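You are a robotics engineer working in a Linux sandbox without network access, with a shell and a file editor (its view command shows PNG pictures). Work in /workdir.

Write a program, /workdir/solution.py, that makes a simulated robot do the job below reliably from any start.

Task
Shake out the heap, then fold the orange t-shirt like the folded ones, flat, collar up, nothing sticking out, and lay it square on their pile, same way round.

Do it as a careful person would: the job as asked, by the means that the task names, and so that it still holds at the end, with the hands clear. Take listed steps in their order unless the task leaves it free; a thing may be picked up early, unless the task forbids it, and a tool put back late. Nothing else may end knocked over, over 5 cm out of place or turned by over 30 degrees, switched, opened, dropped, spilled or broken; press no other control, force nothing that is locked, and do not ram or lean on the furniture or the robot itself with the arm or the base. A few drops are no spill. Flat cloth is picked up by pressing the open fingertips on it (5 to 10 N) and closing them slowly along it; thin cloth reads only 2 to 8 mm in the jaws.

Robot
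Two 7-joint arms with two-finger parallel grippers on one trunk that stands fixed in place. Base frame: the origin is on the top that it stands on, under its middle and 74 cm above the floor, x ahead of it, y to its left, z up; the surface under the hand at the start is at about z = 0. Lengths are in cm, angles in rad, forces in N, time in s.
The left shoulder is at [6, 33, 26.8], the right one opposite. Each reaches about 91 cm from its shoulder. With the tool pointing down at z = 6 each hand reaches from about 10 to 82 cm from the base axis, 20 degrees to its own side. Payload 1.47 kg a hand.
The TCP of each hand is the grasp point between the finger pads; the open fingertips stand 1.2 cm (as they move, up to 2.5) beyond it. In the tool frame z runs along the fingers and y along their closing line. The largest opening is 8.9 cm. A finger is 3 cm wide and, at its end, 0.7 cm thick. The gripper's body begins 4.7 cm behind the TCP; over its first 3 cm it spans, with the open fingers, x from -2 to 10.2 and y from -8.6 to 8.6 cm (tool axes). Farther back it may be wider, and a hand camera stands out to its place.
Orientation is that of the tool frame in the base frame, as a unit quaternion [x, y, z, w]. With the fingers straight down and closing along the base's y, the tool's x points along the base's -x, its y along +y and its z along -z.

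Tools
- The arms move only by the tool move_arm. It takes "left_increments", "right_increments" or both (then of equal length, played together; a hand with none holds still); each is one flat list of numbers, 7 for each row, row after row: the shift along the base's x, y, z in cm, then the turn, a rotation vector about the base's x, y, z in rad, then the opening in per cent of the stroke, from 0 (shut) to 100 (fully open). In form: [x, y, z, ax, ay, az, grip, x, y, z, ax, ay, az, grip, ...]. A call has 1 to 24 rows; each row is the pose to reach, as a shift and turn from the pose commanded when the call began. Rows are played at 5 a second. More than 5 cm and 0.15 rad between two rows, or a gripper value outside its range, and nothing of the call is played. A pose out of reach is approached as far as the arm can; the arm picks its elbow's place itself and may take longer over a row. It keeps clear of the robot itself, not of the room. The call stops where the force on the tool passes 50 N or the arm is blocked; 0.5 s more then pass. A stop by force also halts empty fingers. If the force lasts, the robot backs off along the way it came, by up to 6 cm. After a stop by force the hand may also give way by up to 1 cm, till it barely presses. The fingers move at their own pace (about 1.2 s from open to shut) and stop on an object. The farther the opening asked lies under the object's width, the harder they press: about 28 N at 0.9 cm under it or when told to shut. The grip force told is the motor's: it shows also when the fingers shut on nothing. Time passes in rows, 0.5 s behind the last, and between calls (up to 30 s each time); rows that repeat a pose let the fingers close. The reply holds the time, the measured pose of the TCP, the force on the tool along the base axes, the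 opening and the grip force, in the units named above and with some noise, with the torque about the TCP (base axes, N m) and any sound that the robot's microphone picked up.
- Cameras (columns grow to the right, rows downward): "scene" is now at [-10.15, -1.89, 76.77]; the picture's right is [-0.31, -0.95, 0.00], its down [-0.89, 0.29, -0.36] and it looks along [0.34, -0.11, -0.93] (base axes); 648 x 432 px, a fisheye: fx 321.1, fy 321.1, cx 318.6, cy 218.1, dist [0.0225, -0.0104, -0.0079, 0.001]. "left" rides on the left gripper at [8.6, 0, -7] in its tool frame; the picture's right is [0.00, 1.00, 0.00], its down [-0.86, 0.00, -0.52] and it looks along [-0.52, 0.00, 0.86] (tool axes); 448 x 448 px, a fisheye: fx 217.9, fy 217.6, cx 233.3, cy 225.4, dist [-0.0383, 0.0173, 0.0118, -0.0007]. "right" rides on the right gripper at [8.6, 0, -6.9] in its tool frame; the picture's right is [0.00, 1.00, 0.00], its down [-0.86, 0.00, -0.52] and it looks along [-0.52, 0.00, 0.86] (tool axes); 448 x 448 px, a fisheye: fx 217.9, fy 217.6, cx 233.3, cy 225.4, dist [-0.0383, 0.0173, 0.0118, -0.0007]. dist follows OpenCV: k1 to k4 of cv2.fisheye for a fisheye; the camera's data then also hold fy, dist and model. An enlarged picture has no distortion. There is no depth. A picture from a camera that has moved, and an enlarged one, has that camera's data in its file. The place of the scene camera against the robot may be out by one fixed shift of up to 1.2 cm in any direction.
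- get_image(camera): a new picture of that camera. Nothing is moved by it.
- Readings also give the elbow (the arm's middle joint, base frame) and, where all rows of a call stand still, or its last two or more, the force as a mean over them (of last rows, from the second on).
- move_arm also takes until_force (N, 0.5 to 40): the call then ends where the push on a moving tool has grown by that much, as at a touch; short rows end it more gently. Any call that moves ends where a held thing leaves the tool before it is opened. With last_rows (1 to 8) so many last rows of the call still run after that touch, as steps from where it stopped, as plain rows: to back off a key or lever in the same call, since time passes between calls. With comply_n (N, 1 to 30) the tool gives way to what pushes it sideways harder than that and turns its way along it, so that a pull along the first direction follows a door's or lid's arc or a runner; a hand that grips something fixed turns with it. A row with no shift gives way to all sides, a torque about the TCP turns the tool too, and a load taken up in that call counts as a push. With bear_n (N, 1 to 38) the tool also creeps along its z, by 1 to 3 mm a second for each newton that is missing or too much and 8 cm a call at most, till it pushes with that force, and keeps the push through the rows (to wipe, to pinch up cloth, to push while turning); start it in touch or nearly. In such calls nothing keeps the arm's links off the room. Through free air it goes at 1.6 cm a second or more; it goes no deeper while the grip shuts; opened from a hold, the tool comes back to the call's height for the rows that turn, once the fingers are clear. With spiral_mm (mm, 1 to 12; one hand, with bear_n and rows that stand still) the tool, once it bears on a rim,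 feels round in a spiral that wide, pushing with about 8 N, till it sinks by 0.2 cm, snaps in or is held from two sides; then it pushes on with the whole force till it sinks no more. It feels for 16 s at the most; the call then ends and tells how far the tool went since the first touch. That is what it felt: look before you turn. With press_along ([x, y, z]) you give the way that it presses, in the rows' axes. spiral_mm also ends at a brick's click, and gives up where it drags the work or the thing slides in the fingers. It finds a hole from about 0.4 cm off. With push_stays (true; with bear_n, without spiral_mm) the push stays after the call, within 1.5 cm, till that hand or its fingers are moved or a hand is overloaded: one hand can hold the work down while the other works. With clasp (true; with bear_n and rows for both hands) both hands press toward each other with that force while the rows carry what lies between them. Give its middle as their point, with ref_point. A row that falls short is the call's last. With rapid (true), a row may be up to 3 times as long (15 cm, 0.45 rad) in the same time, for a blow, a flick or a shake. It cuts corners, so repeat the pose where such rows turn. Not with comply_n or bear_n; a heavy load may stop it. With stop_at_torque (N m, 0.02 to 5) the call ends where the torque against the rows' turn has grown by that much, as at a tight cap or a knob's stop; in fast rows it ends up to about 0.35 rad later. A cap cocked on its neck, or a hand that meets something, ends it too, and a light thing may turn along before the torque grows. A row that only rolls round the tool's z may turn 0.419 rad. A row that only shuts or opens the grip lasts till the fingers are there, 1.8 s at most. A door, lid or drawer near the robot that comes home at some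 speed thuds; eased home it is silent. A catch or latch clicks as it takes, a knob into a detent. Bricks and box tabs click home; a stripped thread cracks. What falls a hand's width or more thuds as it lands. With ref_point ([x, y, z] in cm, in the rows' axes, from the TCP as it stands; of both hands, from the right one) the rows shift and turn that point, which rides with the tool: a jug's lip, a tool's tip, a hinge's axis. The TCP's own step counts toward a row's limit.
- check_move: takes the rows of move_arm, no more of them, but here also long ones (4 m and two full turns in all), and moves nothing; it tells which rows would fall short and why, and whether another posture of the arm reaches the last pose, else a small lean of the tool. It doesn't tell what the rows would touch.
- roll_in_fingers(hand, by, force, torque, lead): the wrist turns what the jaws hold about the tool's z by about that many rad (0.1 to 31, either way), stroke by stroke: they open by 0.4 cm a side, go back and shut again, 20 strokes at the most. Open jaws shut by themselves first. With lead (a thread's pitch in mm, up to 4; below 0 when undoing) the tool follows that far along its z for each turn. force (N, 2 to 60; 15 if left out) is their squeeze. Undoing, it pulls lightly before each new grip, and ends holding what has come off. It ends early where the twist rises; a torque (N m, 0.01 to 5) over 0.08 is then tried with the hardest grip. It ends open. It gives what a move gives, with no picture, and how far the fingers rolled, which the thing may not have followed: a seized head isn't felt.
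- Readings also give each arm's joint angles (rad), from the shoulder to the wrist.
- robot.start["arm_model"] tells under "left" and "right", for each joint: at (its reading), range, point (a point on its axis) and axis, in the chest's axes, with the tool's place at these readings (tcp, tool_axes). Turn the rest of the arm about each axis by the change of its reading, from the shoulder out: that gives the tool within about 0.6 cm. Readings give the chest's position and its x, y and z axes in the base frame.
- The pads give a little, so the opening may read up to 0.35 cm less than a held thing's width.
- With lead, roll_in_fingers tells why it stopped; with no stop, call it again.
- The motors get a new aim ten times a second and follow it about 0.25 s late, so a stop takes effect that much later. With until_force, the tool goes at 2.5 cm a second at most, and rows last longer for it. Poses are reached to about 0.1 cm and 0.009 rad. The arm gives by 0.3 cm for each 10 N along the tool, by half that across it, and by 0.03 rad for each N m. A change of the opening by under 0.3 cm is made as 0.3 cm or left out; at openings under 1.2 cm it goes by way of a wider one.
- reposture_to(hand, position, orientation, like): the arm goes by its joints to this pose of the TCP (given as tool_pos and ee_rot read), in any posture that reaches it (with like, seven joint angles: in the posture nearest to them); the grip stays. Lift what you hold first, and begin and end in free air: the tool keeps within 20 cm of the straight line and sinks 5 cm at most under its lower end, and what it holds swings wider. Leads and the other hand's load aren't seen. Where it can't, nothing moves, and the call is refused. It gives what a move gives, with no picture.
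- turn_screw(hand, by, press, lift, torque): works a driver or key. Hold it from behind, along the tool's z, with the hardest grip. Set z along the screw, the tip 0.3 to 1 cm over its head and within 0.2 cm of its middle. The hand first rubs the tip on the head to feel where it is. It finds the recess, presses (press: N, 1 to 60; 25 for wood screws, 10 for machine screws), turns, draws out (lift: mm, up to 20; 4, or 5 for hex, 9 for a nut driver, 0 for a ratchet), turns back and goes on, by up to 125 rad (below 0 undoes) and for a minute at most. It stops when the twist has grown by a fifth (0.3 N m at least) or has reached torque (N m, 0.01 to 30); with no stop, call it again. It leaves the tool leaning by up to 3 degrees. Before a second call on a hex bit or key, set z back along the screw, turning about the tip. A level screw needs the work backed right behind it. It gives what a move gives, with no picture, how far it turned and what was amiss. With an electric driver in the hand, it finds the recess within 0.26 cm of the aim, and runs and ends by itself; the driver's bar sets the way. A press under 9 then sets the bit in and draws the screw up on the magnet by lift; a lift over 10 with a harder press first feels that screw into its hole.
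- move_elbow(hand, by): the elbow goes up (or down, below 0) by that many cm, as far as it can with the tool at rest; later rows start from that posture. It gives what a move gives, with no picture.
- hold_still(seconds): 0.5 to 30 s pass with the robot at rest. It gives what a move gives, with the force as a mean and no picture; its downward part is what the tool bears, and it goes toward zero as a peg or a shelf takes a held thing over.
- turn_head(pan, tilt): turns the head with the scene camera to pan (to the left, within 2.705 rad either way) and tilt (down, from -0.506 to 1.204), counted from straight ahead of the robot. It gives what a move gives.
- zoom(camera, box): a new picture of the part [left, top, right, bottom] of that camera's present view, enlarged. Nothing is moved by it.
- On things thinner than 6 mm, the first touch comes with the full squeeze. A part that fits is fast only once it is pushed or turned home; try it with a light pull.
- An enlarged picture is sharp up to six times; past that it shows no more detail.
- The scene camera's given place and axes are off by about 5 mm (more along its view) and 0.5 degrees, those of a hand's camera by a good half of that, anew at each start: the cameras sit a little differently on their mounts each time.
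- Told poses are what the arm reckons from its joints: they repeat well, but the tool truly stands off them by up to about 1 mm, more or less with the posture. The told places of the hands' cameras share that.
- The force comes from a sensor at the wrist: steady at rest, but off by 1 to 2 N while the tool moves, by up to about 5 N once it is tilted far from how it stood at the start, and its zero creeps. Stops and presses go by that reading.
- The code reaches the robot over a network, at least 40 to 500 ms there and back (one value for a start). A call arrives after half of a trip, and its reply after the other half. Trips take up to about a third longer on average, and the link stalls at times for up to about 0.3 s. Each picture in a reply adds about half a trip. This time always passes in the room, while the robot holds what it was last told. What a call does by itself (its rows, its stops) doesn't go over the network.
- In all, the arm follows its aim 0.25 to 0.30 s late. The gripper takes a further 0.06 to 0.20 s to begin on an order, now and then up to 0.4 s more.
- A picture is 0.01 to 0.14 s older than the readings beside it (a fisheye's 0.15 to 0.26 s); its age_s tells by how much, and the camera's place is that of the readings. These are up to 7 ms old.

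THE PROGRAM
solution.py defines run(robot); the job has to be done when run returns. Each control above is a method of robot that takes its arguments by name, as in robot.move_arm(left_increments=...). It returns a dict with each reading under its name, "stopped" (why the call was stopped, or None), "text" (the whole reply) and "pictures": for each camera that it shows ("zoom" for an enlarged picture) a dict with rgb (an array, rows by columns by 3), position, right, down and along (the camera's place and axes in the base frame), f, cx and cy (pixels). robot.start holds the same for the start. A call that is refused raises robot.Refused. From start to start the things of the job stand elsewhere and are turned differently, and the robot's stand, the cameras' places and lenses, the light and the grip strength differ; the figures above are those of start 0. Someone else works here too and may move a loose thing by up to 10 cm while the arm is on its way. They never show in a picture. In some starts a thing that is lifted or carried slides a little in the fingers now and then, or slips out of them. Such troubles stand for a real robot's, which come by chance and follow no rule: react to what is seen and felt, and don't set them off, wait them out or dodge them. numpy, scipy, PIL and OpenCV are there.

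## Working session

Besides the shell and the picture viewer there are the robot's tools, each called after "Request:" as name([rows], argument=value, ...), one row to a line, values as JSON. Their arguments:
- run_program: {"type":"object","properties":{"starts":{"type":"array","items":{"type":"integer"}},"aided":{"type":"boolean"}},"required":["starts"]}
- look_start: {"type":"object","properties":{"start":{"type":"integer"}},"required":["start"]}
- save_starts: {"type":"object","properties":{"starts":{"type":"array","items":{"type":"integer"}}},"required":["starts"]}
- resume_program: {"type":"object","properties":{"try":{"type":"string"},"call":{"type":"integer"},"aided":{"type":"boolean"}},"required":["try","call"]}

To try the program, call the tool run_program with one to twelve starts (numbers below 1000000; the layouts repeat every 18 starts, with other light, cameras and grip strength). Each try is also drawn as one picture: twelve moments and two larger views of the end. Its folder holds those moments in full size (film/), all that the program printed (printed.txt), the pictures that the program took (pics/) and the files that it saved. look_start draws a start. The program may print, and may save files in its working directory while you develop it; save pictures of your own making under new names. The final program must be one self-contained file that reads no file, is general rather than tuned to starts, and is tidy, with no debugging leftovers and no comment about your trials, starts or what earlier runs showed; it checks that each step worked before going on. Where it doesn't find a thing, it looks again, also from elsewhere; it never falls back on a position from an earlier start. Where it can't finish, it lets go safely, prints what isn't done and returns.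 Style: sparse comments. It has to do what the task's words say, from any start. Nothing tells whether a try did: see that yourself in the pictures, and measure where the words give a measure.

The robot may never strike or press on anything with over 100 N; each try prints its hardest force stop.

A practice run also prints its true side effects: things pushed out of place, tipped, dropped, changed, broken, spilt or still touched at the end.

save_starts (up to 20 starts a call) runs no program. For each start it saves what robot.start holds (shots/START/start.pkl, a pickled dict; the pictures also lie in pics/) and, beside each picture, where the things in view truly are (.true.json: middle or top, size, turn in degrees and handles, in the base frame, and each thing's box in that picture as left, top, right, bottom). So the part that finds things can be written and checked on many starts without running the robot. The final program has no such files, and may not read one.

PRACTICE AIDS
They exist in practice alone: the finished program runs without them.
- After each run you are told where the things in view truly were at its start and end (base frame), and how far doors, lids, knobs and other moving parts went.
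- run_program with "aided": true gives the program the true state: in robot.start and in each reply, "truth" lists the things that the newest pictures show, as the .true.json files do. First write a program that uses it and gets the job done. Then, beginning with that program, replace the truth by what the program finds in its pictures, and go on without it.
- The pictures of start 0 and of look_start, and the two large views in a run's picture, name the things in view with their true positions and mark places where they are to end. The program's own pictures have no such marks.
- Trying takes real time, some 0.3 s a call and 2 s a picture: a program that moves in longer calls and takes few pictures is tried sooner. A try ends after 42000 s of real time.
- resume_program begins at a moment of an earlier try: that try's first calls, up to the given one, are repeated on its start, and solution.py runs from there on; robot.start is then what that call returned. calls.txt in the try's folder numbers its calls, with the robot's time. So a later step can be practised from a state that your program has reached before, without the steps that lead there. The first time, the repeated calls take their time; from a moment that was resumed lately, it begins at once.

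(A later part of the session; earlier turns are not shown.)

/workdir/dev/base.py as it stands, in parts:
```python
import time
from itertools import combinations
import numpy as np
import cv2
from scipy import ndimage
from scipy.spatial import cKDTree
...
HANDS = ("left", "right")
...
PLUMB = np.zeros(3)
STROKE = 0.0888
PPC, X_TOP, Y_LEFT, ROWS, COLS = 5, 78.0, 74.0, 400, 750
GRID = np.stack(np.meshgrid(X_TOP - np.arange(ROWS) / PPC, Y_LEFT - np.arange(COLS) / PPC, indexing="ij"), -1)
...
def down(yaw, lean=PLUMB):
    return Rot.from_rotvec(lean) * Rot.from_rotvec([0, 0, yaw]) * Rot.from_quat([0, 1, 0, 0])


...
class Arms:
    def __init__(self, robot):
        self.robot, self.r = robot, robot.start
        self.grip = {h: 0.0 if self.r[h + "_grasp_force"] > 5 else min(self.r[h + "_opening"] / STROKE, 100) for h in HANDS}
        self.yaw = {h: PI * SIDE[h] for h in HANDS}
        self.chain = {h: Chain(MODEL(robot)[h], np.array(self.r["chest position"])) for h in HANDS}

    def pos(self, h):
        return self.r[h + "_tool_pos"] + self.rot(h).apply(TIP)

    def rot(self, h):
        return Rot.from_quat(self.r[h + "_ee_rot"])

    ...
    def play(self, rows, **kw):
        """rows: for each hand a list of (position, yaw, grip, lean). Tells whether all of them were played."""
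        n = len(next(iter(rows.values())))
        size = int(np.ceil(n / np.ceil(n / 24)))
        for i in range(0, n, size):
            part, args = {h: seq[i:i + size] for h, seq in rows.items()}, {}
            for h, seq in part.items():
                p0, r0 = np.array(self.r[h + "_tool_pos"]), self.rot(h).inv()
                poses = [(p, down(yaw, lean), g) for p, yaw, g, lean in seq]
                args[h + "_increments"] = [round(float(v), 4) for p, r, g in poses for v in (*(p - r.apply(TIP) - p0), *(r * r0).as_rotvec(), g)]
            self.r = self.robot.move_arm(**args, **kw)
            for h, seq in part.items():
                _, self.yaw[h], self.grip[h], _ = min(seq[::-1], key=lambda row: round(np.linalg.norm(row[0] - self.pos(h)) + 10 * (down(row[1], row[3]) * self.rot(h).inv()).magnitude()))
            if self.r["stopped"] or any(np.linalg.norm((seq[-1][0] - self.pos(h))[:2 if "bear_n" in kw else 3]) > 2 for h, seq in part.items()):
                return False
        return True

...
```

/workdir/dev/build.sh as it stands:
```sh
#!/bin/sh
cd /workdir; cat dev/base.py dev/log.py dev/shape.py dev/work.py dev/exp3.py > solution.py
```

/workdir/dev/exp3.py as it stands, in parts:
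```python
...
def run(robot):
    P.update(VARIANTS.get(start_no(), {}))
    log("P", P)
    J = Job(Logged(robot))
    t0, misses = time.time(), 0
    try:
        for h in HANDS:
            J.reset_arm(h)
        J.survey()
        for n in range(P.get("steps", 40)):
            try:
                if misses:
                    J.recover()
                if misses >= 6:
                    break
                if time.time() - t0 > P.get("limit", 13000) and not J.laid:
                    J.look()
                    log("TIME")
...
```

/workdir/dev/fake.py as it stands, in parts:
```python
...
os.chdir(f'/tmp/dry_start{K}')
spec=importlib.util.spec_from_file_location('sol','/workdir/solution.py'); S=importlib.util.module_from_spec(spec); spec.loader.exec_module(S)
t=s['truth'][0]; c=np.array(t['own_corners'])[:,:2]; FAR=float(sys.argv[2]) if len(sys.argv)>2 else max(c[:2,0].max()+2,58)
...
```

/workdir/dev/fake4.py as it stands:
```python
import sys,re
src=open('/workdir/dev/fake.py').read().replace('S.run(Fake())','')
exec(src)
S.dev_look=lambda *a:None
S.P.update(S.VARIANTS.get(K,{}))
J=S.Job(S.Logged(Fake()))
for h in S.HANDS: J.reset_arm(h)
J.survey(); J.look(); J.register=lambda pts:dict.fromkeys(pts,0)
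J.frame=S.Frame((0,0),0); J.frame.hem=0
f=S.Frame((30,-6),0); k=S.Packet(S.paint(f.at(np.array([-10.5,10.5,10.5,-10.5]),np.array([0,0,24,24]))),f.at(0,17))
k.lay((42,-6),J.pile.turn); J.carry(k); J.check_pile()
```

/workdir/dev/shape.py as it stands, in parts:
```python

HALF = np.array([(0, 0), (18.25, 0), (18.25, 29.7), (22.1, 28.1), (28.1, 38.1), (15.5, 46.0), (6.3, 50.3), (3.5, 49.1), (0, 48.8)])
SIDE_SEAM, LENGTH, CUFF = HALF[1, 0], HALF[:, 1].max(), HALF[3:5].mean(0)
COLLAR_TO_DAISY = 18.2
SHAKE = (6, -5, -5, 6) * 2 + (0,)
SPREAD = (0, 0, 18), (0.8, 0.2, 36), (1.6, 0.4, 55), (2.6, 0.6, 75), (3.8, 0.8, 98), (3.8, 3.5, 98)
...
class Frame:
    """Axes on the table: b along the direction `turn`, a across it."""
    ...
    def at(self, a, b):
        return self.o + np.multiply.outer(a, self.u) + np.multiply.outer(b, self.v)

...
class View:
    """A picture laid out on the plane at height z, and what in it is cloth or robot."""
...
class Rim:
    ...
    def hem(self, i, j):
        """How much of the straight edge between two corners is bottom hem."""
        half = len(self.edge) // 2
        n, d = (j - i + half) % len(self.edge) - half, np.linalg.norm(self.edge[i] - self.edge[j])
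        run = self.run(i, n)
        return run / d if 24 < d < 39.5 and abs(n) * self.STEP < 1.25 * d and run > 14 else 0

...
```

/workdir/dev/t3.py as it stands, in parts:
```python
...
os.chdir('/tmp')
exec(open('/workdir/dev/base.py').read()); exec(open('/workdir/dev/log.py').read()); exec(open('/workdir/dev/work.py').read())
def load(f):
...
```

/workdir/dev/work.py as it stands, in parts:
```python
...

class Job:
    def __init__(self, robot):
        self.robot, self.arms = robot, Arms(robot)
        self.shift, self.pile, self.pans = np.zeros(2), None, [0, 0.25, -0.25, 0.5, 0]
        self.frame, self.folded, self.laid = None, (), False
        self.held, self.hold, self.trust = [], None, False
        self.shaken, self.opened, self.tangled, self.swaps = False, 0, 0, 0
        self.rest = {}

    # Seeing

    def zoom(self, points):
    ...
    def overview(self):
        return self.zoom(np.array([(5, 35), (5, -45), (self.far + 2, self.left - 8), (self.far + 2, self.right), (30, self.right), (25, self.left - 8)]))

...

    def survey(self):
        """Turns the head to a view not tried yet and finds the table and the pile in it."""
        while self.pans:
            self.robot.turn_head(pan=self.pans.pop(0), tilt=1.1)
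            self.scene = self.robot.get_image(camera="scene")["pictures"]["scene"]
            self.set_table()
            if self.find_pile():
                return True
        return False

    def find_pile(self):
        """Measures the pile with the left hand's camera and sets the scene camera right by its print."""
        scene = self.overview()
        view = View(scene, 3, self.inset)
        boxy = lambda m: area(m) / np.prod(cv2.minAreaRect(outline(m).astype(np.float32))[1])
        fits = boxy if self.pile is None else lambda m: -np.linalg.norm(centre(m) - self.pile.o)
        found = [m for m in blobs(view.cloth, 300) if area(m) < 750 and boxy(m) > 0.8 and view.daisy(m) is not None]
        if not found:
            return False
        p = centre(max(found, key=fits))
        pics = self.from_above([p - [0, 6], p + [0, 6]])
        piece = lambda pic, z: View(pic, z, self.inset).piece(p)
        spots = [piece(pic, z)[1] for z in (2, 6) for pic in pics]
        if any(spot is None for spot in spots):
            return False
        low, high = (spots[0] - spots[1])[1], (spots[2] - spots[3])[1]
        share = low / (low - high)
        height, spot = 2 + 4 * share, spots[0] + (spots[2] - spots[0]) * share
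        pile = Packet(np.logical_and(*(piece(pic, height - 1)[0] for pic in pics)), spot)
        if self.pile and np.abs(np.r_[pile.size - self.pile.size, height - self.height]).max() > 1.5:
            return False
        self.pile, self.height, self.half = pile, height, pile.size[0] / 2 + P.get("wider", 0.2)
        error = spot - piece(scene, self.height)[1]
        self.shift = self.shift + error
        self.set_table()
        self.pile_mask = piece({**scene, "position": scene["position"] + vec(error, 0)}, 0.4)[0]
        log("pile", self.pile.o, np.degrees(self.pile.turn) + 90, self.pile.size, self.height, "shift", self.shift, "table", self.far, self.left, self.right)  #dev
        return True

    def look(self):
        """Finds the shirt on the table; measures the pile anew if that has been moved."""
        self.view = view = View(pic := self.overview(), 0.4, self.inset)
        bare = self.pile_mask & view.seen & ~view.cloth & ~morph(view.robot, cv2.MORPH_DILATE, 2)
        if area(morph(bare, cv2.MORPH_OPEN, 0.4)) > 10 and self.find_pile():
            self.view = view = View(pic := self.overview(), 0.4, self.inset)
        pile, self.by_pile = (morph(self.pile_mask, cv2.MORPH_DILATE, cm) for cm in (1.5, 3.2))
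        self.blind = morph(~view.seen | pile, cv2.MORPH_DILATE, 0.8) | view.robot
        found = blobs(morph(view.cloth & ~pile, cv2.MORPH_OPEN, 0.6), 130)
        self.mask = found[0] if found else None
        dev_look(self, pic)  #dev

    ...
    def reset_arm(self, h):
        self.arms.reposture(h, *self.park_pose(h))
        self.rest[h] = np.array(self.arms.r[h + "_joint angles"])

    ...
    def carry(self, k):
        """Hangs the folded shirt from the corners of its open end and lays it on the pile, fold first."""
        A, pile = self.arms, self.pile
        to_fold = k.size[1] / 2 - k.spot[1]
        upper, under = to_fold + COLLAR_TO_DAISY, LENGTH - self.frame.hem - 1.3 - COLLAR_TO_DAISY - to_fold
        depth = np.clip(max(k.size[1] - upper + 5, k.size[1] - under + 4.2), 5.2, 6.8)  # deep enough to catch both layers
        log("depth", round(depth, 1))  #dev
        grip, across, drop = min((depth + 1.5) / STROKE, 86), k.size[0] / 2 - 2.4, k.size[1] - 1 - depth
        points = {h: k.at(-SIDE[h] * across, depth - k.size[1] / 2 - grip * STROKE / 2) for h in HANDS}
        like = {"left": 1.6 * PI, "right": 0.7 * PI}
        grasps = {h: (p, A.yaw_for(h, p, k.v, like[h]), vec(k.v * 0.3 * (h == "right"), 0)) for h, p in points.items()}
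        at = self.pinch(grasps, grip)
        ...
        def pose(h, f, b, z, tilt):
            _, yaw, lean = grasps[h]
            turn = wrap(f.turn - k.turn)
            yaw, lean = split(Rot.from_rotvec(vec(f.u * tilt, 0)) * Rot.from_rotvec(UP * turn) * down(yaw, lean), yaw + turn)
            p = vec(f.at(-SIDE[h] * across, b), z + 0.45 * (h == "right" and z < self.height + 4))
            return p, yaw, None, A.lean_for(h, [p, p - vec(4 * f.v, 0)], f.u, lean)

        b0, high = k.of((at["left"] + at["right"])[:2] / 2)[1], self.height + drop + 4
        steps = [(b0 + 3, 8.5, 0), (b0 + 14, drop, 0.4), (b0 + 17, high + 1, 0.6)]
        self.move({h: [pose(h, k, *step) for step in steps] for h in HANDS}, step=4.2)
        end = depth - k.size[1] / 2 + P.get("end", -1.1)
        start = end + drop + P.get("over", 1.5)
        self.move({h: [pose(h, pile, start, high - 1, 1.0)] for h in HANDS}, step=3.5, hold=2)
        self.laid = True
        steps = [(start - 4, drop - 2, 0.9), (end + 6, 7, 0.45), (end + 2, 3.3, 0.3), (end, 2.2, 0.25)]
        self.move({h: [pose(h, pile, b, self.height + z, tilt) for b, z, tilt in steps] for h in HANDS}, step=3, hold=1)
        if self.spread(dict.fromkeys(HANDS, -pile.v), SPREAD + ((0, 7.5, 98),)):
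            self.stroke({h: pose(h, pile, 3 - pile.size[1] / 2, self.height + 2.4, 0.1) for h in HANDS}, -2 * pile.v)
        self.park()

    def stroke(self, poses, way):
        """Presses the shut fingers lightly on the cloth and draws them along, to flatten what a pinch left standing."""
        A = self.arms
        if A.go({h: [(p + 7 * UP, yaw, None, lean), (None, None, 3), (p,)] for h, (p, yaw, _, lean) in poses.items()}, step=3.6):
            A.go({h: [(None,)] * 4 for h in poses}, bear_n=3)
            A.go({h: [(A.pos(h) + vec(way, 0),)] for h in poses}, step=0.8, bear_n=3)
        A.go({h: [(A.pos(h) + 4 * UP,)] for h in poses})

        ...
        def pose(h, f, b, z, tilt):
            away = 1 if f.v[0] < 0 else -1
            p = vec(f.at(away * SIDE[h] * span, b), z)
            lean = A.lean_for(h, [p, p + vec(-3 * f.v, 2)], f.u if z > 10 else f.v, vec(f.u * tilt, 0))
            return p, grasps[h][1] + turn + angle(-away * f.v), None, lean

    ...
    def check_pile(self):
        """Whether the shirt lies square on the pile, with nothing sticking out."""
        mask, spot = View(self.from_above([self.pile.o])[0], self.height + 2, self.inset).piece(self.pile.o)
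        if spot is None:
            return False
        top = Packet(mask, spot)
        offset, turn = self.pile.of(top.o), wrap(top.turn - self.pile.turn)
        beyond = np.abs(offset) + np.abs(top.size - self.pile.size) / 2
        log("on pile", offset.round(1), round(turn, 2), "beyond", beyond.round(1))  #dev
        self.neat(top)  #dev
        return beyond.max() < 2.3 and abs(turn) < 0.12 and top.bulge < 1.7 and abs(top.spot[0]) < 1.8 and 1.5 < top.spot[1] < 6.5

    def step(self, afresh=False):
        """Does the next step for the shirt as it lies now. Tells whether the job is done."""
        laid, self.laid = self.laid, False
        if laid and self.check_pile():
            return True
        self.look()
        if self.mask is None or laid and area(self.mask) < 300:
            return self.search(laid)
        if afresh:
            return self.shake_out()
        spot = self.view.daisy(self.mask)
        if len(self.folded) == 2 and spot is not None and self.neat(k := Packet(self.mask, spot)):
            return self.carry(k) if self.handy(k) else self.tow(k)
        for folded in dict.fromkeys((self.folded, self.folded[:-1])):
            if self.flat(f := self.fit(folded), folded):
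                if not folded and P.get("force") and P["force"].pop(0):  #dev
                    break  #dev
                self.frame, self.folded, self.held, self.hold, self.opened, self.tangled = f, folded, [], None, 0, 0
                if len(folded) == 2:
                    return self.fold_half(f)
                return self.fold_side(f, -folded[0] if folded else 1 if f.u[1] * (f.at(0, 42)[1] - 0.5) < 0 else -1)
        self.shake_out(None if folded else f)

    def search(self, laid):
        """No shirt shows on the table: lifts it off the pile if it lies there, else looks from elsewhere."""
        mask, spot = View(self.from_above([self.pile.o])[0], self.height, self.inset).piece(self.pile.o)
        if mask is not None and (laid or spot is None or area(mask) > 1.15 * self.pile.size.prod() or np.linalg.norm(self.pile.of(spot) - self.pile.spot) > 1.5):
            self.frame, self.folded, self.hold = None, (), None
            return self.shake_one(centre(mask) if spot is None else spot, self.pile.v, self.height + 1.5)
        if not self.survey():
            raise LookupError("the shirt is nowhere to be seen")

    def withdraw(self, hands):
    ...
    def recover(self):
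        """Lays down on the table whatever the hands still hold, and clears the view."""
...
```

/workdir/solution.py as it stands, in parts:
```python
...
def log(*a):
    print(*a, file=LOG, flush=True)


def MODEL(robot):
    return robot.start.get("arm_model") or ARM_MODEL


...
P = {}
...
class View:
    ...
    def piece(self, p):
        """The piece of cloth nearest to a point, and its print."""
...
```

View /workdir/pics/m.png

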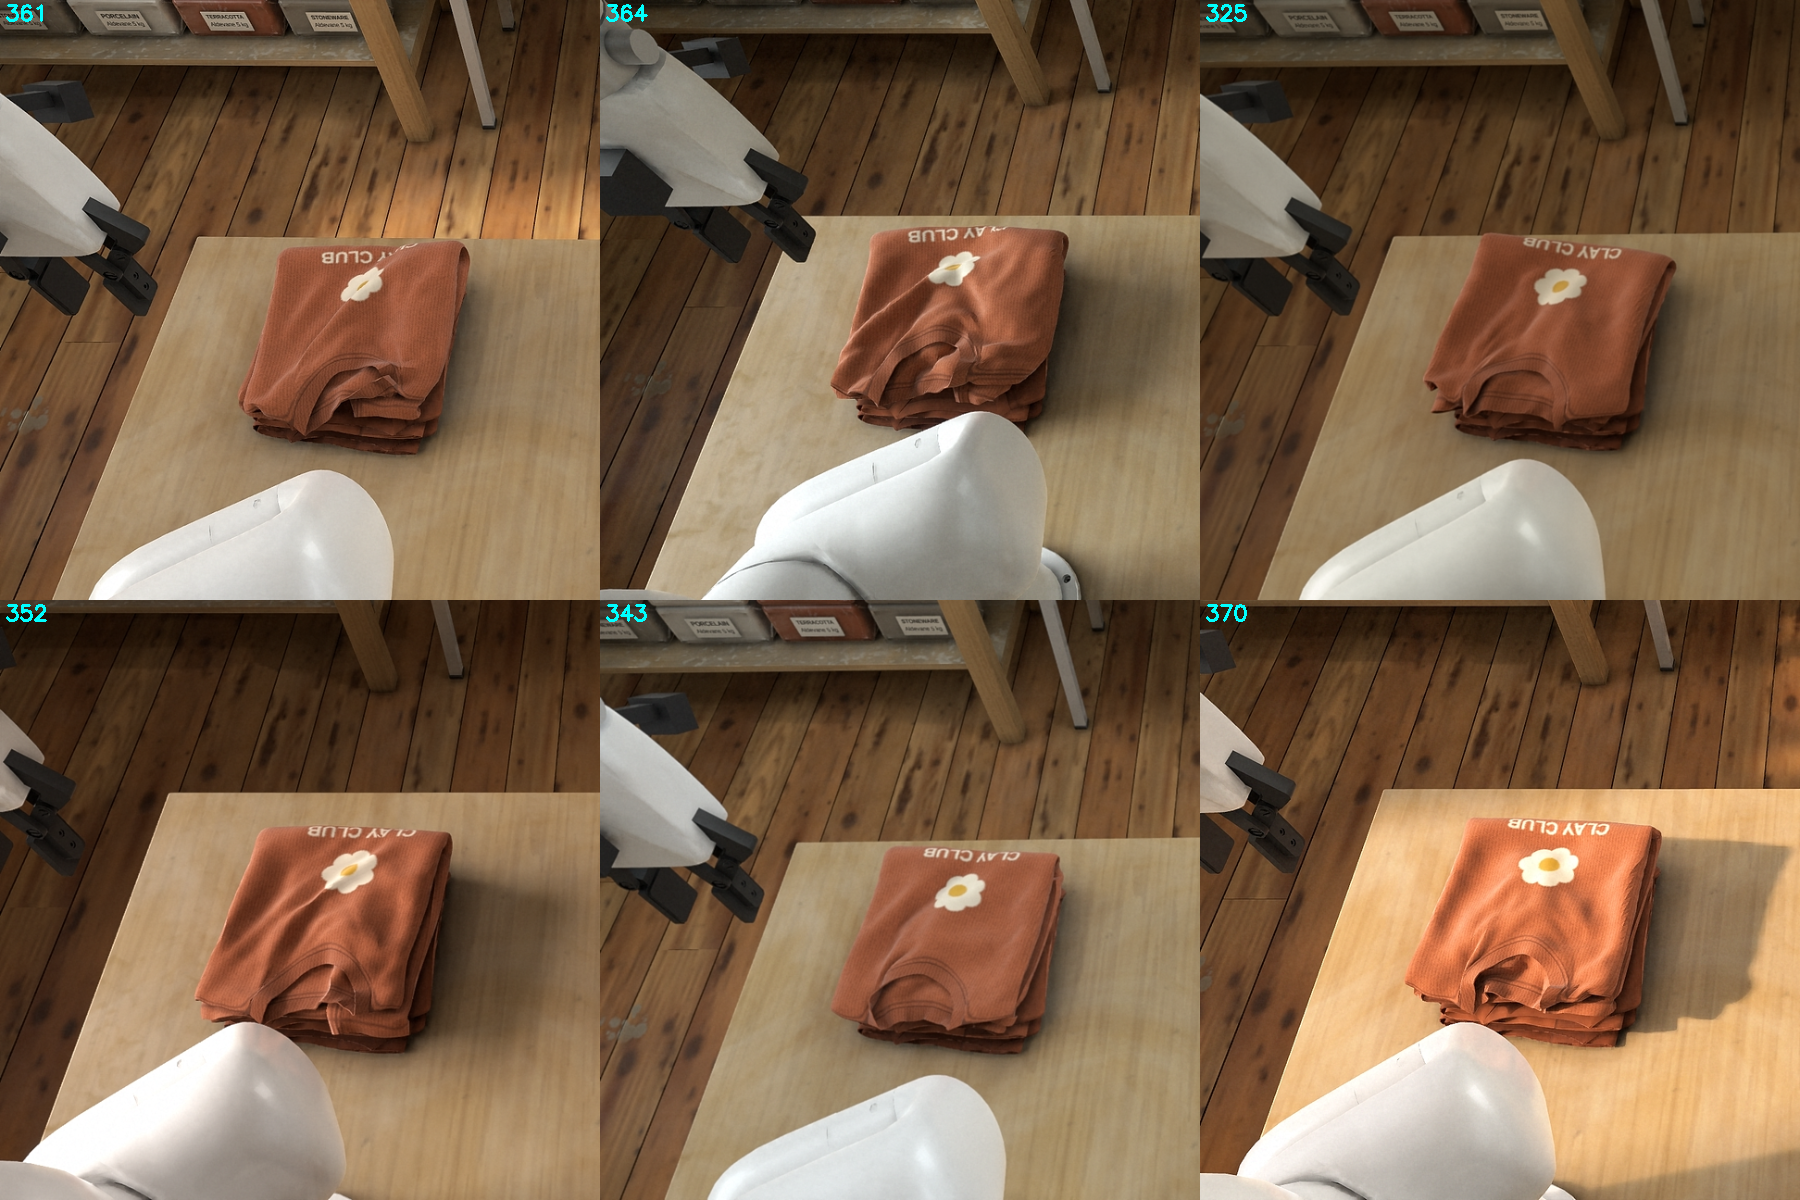

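```bash
cd /workdir && python3 - <<'E'
import re
w=open('dev/work.py').read()
def rep(a,b):
    global w
    assert w.count(a)==1,(a,w.count(a))
    w=w.replace(a,b)
rep('''A, pile = self.arms, self.pile
        to_fold''','''A, pile = self.arms, Frame(self.pile.at(0.4, 0), self.pile.turn)
        to_fold''')
rep('P.get("end", -1.1)','P.get("end", -1.0)')
rep('''self.stroke({h: pose(h, pile, 3 - pile.size[1] / 2, self.height + 2.4, 0.1) for h in HANDS}, -2 * pile.v)''',
    '''self.stroke({h: pose(h, pile, 2.7 - self.pile.size[1] / 2, self.height + 2.4, 0.1) for h in HANDS}, -1.1 * pile.v)''')
rep('step=0.8, bear_n=3)','step=0.5, bear_n=3)')
rep('abs(turn) < 0.12 and','abs(turn) < 0.14 and')
rep('''

class Job:
''','''

class Lost(Exception):
    """Something does not show from any view."""


class Job:
''')
rep('self.rest = {}','self.rest = dict.fromkeys(HANDS, np.zeros(7))')
rep('''            if self.find_pile():
                return True
        return False
''','''            if self.find_pile():
                return
        raise Lost(f"the {sought} is nowhere to be seen")
''')
rep('def survey(self):','def survey(self, sought):')
rep('''        if not self.survey():
            raise LookupError("the shirt is nowhere to be seen")
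''','''        self.survey("shirt")
''')
rep('''        laid, self.laid = self.laid, False
''','''        if self.pile is None:
            for h in HANDS:
                self.reset_arm(h)
            self.survey("pile")
        laid, self.laid = self.laid, False
''')
open('dev/work.py','w').write(w)
e=open('dev/exp3.py').read()
e=e.replace('''        for h in HANDS:
            J.reset_arm(h)
        J.survey()
''','')
open('dev/exp3.py','w').write(e)
E
cat > dev/main.py <<'E'


def run(robot):
    job, misses, trouble = Job(robot), 0, "it would not come out neat"
    for _ in range(MOST_STEPS):
        try:
            if misses:
                job.recover()
            if job.step(afresh=misses >= 3):
                print("The shirt lies folded on its pile.")
                return
            misses = 0
        except (Retry, Lost, robot.Refused, ValueError, IndexError, TypeError) as error:
            misses += 1
            if isinstance(error, Lost) or misses == MOST_MISSES:
                trouble = error
                break
            print(f"Looking again: {error}.")
    with suppress(robot.Refused):
        job.recover()
    print(f"Not done: the shirt is not neatly folded on its pile ({trouble}).")
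E
cat > dev/final.py <<'E'
"""Builds the tidy solution.py from the dev files."""
import re
rd=lambda f:open('/workdir/dev/'+f).read()
t=rd('base.py')+rd('shape.py')+rd('work.py')+rd('main.py')
t=t.replace('''                if not folded and P.get("force") and P["force"].pop(0):  #dev
                    break  #dev
''','')
t=''.join(l for l in t.splitlines(True) if '#dev' not in l)
t=re.sub(r'P\.get\("\w+", (\([^()]*\)|[-\d.]+)\)',r'\1',t)
t=t.replace(' + -',' - ').replace('MODEL(robot)[h]','self.r["arm_model"][h]')
t=t.replace('View(pic := self.overview(),','View(self.overview(),')
t=t.replace('import time\nfrom itertools import combinations\nimport numpy as np\nimport cv2\n','''"""Shakes out a t-shirt, folds it (sides in, then in half) and lays it on the pile of folded ones.

Each step begins with a look at the shirt as it lies, which also checks the step before.
Hand positions are those of the fingertips; lengths are in cm, grips in per cent.
"""
from contextlib import suppress
from itertools import combinations

import cv2
import numpy as np
''')
assert 'P.' not in re.sub(r'\w+P\.','',t) and 'log(' not in t.replace('np.log(','')
open('/workdir/solution.py','w').write(t)
E
python3 - <<'E'
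b=open('/workdir/dev/base.py').read()
b=b.replace('STROKE = 0.0888\nPPC,','STROKE = 0.0888  # cm of opening for each per cent of grip\nMOST_STEPS, MOST_MISSES = 45, 6\n\n# Pictures are laid out on a grid over the table, PPC pixels to the cm.\nPPC,')
open('/workdir/dev/base.py','w').write(b)
s=open('/workdir/dev/shape.py').read()
s=s.replace('\n\nHALF = np','\n\n# Half the outline of the flat shirt: across from its middle, up from its hem.\nHALF = np')
s=s.replace('SHAKE = (6,','\n# Heights of a shake; steps (along, up, grip) that let go of an edge.\nSHAKE = (6,')
open('/workdir/dev/shape.py','w').write(s)
E
sh dev/build.sh && for k in 0 2 3 4; do python3 dev/fake.py $k; echo "== $k"; grep -c . /tmp/dry_start$k/log.txt; grep -E "Traceback|Error|RETRY|REACH" /tmp/dry_start$k/log.txt | cut -c1-200 | head -5; done; python3 dev/fake4.py 314 | tail -3; tail -12 /tmp/dry_start314/log.txt | cut -c1-220
```

```text
== 0
532
== 2
64
== 3
532
== 4
653
#1 reposture:reposture_to t=0.0 (+0.0, real 0/0) | l [29.0, 46.0, 30.5] F[0, 0, 0] o8.88 g0 j3=0.0 | r [43.1, -17.0, 30.1] F[0, 0, 0] o8.88 g0 j3=-0.9  
#2 reposture:reposture_to t=0.0 (+0.0, real 0/0) | l [29.0, 46.0, 30.5] F[0, 0, 0] o8.88 g0 j3=0.0 | r [29.0, -46.0, 30.5] F[0, 0, 0] o8.88 g0 j3=0.0  Traceback (most recent call last):
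  File "/workdir/dev/fake4.py", line 8, in <module>
    J.survey(); J.look(); J.register=lambda pts:dict.fromkeys(pts,0)
    ~~~~~~~~^^
TypeError: Job.survey() missing 1 required positional argument: 'sought'
```

```bash
cd /workdir && sed -i 's/J.survey()/J.survey("pile")/' dev/fake4.py && python3 dev/fake4.py 314 | tail -3; tail -12 /tmp/dry_start314/log.txt | cut -c1-220; cp solution.py dev/devbuild.py; python3 dev/final.py && python3 -m pyflakes solution.py 2>&1 | head; wc solution.py; grep -n "#" solution.py; awk 'length>170{print FILENAME": "FNR": "length}' solution.py
```

```text
#17 move:move_arm t=17.4 (+3.0, real 0/2) | l [33.7, 46.2, 8.7] F[0, 0, 0] o0.3 g0 j3=0.0 | r [33.7, 29.5, 9.1] F[0, 0, 0] o0.3 g0 j3=0.0  
#18 spread:move_arm t=20.0 (+2.6, real 0/2) | l [33.7, 46.2, 16.2] F[0, 0, 0] o8.7 g0 j3=0.0 | r [33.7, 29.5, 16.6] F[0, 0, 0] o8.7 g0 j3=0.0  
#19 stroke:move_arm t=21.6 (+1.6, real 0/2) | l [32.4, 46.2, 9.0] F[0, 0, 0] o0.3 g0 j3=0.0 | r [32.5, 29.5, 9.3] F[0, 0, 0] o0.3 g0 j3=0.0  
#20 stroke:move_arm t=23.0 (+1.4, real 0/2) | l [32.4, 46.2, 9.0] F[0, 0, 0] o0.3 g0 j3=0.0 | r [32.5, 29.5, 9.3] F[0, 0, 0] o0.3 g0 j3=0.0  
#21 stroke:move_arm t=24.2 (+1.2, real 0/2) | l [31.3, 46.2, 9.0] F[0, 0, 0] o0.3 g0 j3=0.0 | r [31.4, 29.5, 9.3] F[0, 0, 0] o0.3 g0 j3=0.0  
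#22 stroke:move_arm t=25.0 (+0.8, real 0/2) | l [31.3, 46.2, 13.0] F[0, 0, 0] o0.3 g0 j3=0.0 | r [31.4, 29.5, 13.3] F[0, 0, 0] o0.3 g0 j3=0.0  
#23 park:move_arm t=27.2 (+2.2, real 0/2) | l [29.0, 46.0, 30.5] F[0, 0, 0] o4.44 g0 j3=0.0 | r [29.0, -46.0, 30.5] F[0, 0, 0] o4.44 g0 j3=0.0  
#24 from_above:move_arm t=28.4 (+1.2, real 0/2) | l [37.1, 38.6, 31.5] F[0, 0, 0] o4.44 g0 j3=0.0 | r [29.0, -46.0, 30.5] F[0, 0, 0] o4.44 g0 j3=0.0  
#25 hand_picture:get_image t=28.4 (+0.0, real 0/2) | l [37.1, 38.6, 31.5] F[0, 0, 0] o4.44 g0 j3=0.0 | r [29.0, -46.0, 30.5] F[0, 0, 0] o4.44 g0 j3=0.0  
#26 park:move_arm t=29.2 (+0.8, real 0/2) | l [29.0, 46.0, 30.5] F[0, 0, 0] o4.44 g0 j3=0.0 | r [29.0, -46.0, 30.5] F[0, 0, 0] o4.44 g0 j3=0.0  
on pile [0.  0.2] -0.0 beyond [0.8 1.2]
packet [42.3 38.6] 0.0 [19.6 22.2] bulge 0.0 dent 0.0 spot [-0.   5.6] D 16.7
python3.13: No module named pyflakes
 1031  7649 54920 solution.py
22:STROKE = 0.0888  # cm of opening for each per cent of grip
25:# Pictures are laid out on a grid over the table, PPC pixels to the cm.
273:# Half the outline of the flat shirt: across from its middle, up from its hem.
278:# Heights of a shake; steps (along, up, grip) that let go of an edge.
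393:        mask = mask | hull & (np.linalg.norm(GRID - spot, axis=-1) < 10)  # the lettering can pass for table
471:    # Seeing
571:    # Hands
660:    # Folding
692:        high = np.interp(sleeve, (22, 25), (38.5, CUFF[1]))  # a tucked sleeve is held near the shoulder
699:        reach[own] += min(pull, 1.5) * np.interp(sleeve, (23.5, 25.5), (1, 0))  # the pull draws a tucked sleeve out
737:        depth = np.clip(max(k.size[1] - upper + 5, k.size[1] - under + 4.2), 5.2, 6.8)  # deep enough to catch both layers
773:    # Shaking out
909:    # What to do next
915:        for hem in range(5):  # a laid hem may be rolled in
solution.py: 245: 187
```

```bash
cd /workdir && grep -l "not where it was seen" runs/*/log.txt | wc -l; grep -c "^pile" runs/0{15,18,19,20}*/log.txt | grep -v ":1$"; grep -h "^RETRY" runs/0{15,18,19,20}*/log.txt | sort | uniq -c
python3 - <<'E'
import ast,builtins,symtable
src=open('/workdir/solution.py').read()
top=symtable.symtable(src,'s','exec'); g={s.get_name() for s in top.get_symbols() if s.is_assigned() or s.is_imported() or s.is_namespace()}
used=set()
def walk(t):
    for s in t.get_symbols():
        if s.is_referenced() and (s.is_global() or t is top):
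            used.add(s.get_name())
            if s.get_name() not in g and not hasattr(builtins,s.get_name()): print('undefined',t.get_name(),s.get_name())
        if t.get_type()=='function' and s.is_local() and not s.is_referenced() and s.get_name()!='_' and not any(s.get_name() in [x.get_name() for x in c.get_symbols()] for c in t.get_children()): print('unused local',t.get_name(),s.get_name())
    for c in t.get_children(): walk(c)
walk(top); print('unused globals',g-used)
tree=ast.parse(src)
attrs={n.attr for n in ast.walk(tree) if isinstance(n,ast.Attribute) and isinstance(n.ctx,ast.Load)}
print('unused methods',[f.name for c in tree.body if isinstance(c,ast.ClassDef) for f in c.body if isinstance(f,ast.FunctionDef) and f.name not in attrs and f.name!='__init__'])
print('unread attrs',{n.attr for n in ast.walk(tree) if isinstance(n,ast.Attribute) and isinstance(n.ctx,ast.Store)}-attrs)
E
for k in 0 4; do timeout 500 python3 dev/fake.py $k | sort | uniq -c; done; sed -n 452,575p solution.py
```

```text
15
      6 RETRY a hand did not get there
      2 RETRY the cloth slipped out
      3 RETRY the fingers caught more than the shirt
      2 RETRY the fingers missed the cloth
     17 RETRY the shirt is not where it was seen
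unused local blobs least
unused local blobs n
unused local lean_for axis
unused local lean_for like
unused local genexpr .0
unused local play i
unused local play p0
unused local play r0
unused local genexpr .0
unused local go hold
unused local genexpr .0
unused local trace step
unused local trace s
unused local genexpr .0
unused local genexpr .0
unused local genexpr .0
unused local park_pose self
unused local gate self
unused local gate out
unused local genexpr .0
unused local park lift
unused local park home
unused local move k
unused local genexpr .0
unused local genexpr h
unused local genexpr .0
unused local pinch grip
unused local pinch via
unused local pinch d
unused local pinch yaw
unused local pinch lean
unused local genexpr .0
unused local genexpr .0
unused local genexpr .0
unused local spread steps
unused local spread way
unused local genexpr .0
unused local genexpr .0
unused local off_arms p
unused local genexpr .0
unused local genexpr .0
unused local genexpr .0
unused local genexpr .0
unused local genexpr .0
unused local tow yaw
unused local tow at
unused local carry like
unused local carry pose
unused local carry steps
unused local stroke way
unused local genexpr .0
unused local shake_two out
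unused local shake_two pose
unused local shake_two steps
unused local genexpr .0
unused local genexpr .0
unused local shake_out side
unused local genexpr .0
unused local genexpr .0
unused local fit mid
unused local withdraw away
unused local withdraw up
unused local recover over
unused globals {'run'}
unused methods []
unread attrs set()
      1 Not done: the shirt is not neatly folded on its pile (it would not come out neat).
      1 Not done: the shirt is not neatly folded on its pile (it would not come out neat).


class Retry(Exception):
    """A step went wrong: let go, look again and carry on from what is seen."""


class Lost(Exception):
    """Something does not show from any view."""


class Job:
    def __init__(self, robot):
        self.robot, self.arms = robot, Arms(robot)
        self.shift, self.pile, self.pans = np.zeros(2), None, [0, 0.25, -0.25, 0.5, 0]
        self.frame, self.folded, self.laid = None, (), False
        self.held, self.hold, self.trust = [], None, False
        self.shaken, self.opened, self.tangled, self.swaps = False, 0, 0, 0
        self.rest = dict.fromkeys(HANDS, np.zeros(7))

    # Seeing

    def zoom(self, points):
        uv = project(self.scene, np.c_[points - self.shift, np.zeros(len(points))])
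        box = [*np.maximum(uv.min(0), 0), *np.minimum(uv.max(0), self.scene["rgb"].shape[1::-1])]
        pic = self.robot.zoom(camera="scene", box=[int(v) for v in box])["pictures"]["zoom"]
        return {**pic, "position": pic["position"] + vec(self.shift, 0)}

    def overview(self):
        return self.zoom(np.array([(5, 35), (5, -45), (self.far + 2, self.left - 8), (self.far + 2, self.right), (30, self.right), (25, self.left - 8)]))

    def hand_picture(self, h):
        """A hand camera's picture with the fingers blacked out."""
        pic = self.robot.get_image(camera=h)["pictures"][h]
        v, u = np.mgrid[:pic["rgb"].shape[0], :pic["rgb"].shape[1]]
        du, dv = (u - pic["cx"]) / pic["f"], (v - pic["cy"]) / pic["f"]
        clear = (dv < 0.05 + np.clip(np.abs(du) - 0.45, 0, 0.25)) & (np.hypot(du, dv) < 0.98)
        return {**pic, "rgb": pic["rgb"] * clear[..., None]}

    def from_above(self, points):
        pics = []
        for p in points:
            self.arms.fast({"left": [(vec(p - [5, 0], 29), PI, None, PLUMB)]}, hold=2)
            pics.append(self.hand_picture("left"))
        self.park(["left"], 0)
        return pics

    def set_table(self):
        self.inset, self.far, self.left, self.right = find_table(top_view({**self.scene, "position": self.scene["position"] + vec(self.shift, 0)}, 0))

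    def survey(self, sought):
        """Turns the head to a view not tried yet and finds the table and the pile in it."""
        while self.pans:
            self.robot.turn_head(pan=self.pans.pop(0), tilt=1.1)
            self.scene = self.robot.get_image(camera="scene")["pictures"]["scene"]
            self.set_table()
            if self.find_pile():
                return
        raise Lost(f"the {sought} is nowhere to be seen")

    def find_pile(self):
        """Measures the pile with the left hand's camera and sets the scene camera right by its print."""
        scene = self.overview()
        view = View(scene, 3, self.inset)
        boxy = lambda m: area(m) / np.prod(cv2.minAreaRect(outline(m).astype(np.float32))[1])
        fits = boxy if self.pile is None else lambda m: -np.linalg.norm(centre(m) - self.pile.o)
        found = [m for m in blobs(view.cloth, 300) if area(m) < 750 and boxy(m) > 0.8 and view.daisy(m) is not None]
        if not found:
            return False
        p = centre(max(found, key=fits))
        pics = self.from_above([p - [0, 6], p + [0, 6]])
        piece = lambda pic, z: View(pic, z, self.inset).piece(p)
        spots = [piece(pic, z)[1] for z in (2, 6) for pic in pics]
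        if any(spot is None for spot in spots):
            return False
        low, high = (spots[0] - spots[1])[1], (spots[2] - spots[3])[1]
        share = low / (low - high)
        height, spot = 2 + 4 * share, spots[0] + (spots[2] - spots[0]) * share
        pile = Packet(np.logical_and(*(piece(pic, height - 1)[0] for pic in pics)), spot)
        if self.pile and np.abs(np.r_[pile.size - self.pile.size, height - self.height]).max() > 1.5:
            return False
        self.pile, self.height, self.half = pile, height, pile.size[0] / 2 + 0.2
        error = spot - piece(scene, self.height)[1]
        self.shift = self.shift + error
        self.set_table()
        self.pile_mask = piece({**scene, "position": scene["position"] + vec(error, 0)}, 0.4)[0]
        return True

    def look(self):
        """Finds the shirt on the table; measures the pile anew if that has been moved."""
        self.view = view = View(self.overview(), 0.4, self.inset)
        bare = self.pile_mask & view.seen & ~view.cloth & ~morph(view.robot, cv2.MORPH_DILATE, 2)
        if area(morph(bare, cv2.MORPH_OPEN, 0.4)) > 10 and self.find_pile():
            self.view = view = View(self.overview(), 0.4, self.inset)
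        pile, self.by_pile = (morph(self.pile_mask, cv2.MORPH_DILATE, cm) for cm in (1.5, 3.2))
        self.blind = morph(~view.seen | pile, cv2.MORPH_DILATE, 0.8) | view.robot
        found = blobs(morph(view.cloth & ~pile, cv2.MORPH_OPEN, 0.6), 130)
        self.mask = found[0] if found else None

    def register(self, points):
        """Where the hands' cameras see the cloth round their points, against the last look."""
        n, m, cloth = 14 * PPC, 4 * PPC, self.view.cloth
        edge = cv2.GaussianBlur(morph(cloth, cv2.MORPH_GRADIENT, 1).astype(np.float32), (0, 0), PPC) + 0.1
        shifts = (m - np.stack(np.mgrid[:2 * m + 1, :2 * m + 1], -1)) / PPC
        scores = {}
        for h, p in points.items():
            near = View(self.hand_picture(h), 0.4, self.inset, 1.0)
            w = np.exp(-((GRID - p) ** 2).sum(-1) / 72) * edge * ~self.blind
            c, r = np.round(to_px(p)).astype(int) + n + m
            cut = lambda a, k: np.pad(a.astype(np.float32), n + m)[r - k:r + k + 1, c - k:c + k + 1]
            agree = cv2.matchTemplate(cut((2.0 * near.cloth - 1) * near.seen, n + m), cut((2.0 * cloth - 1) * w, n), cv2.TM_CCORR)
            scores[h] = agree / (cv2.matchTemplate(cut(near.seen, n + m), cut(w, n), cv2.TM_CCORR) + 1e-3)
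        best = lambda score, about, pull: shifts.reshape(-1, 2)[np.argmax(score - pull * ((shifts - about) ** 2).sum(-1))]
        both = np.mean(list(scores.values()), 0)
        common = best(both, 0, 0.012)
        self.trust = not self.trust and (np.mean([score.max() for score in scores.values()]) < 0.55 or np.linalg.norm(common) > 3.2)
        if self.trust:
            raise Retry("the shirt is not where it was seen")
        return {h: best(score, common, 0.04) for h, score in scores.items()}

    # Hands

    def park_pose(self, h):
        return np.array([29, 46 * SIDE[h], 28.0]), PI * SIDE[h]
```

```bash
cd /workdir && python3 - <<'E'
w=open('dev/work.py').read()
a='''        self.pile, self.height, self.half = pile, height, pile.size[0] / 2 + P.get("wider", 0.2)
        error = spot - piece(scene, self.height)[1]
        self.shift = self.shift + error
'''
b='''        error = spot - piece(scene, height)[1]
        self.pile, self.height, self.half = pile, height, pile.size[0] / 2 + P.get("wider", 0.2)
        self.shift = self.shift + error
'''
assert w.count(a)==1
open('dev/work.py','w').write(w.replace(a,b))
b=open('dev/base.py').read()
a='''            for h, seq in part.items():
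                _, self.yaw[h], self.grip[h], _ = min(seq[::-1], key=lambda row: round(np.linalg.norm(row[0] - self.pos(h)) + 10 * (down(row[1], row[3]) * self.rot(h).inv()).magnitude()))
'''
c='''            for h, seq in part.items():
                away = lambda row: round(np.linalg.norm(row[0] - self.pos(h)) + 10 * (down(row[1], row[3]) * self.rot(h).inv()).magnitude())
                _, self.yaw[h], self.grip[h], _ = min(seq[::-1], key=away)
'''
assert b.count(a)==1
open('dev/base.py','w').write(b.replace(a,c))
E
sh dev/build.sh; python3 dev/fake4.py 314; tail -2 /tmp/dry_start314/log.txt; cp solution.py dev/devbuild.py; python3 dev/final.py; cp solution.py dev/final_r21.py; timeout 500 python3 dev/fake.py 3 | sort | uniq -c; tail -25 solution.py
```

```text
on pile [0.  0.2] -0.0 beyond [0.8 1.2]
packet [42.3 38.6] 0.0 [19.6 22.2] bulge 0.0 dent 0.0 spot [-0.   5.6] D 16.7
      1 Not done: the shirt is not neatly folded on its pile (it would not come out neat).
            over = np.array([np.clip(mid[0], 30, self.far - 18), np.clip(mid[1], -25, self.pile.o[1] - 38), max(mid[2], 28)]) - mid
            A.go({h: [(A.pos(h) + over * UP,), (A.pos(h) + over,)] for h in high})
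            A.go({h: [(vec(A.pos(h) + [8, 0, 0], 4), None, None, PLUMB)] for h in high})
            self.withdraw(high)


def run(robot):
    job, misses, trouble = Job(robot), 0, "it would not come out neat"
    for _ in range(MOST_STEPS):
        try:
            if misses:
                job.recover()
            if job.step(afresh=misses >= 3):
                print("The shirt lies folded on its pile.")
                return
            misses = 0
        except (Retry, Lost, robot.Refused, ValueError, IndexError, TypeError) as error:
            misses += 1
            if isinstance(error, Lost) or misses == MOST_MISSES:
                trouble = error
                break
            print(f"Looking again: {error}.")
    with suppress(robot.Refused):
        job.recover()
    print(f"Not done: the shirt is not neatly folded on its pile ({trouble}).")
```

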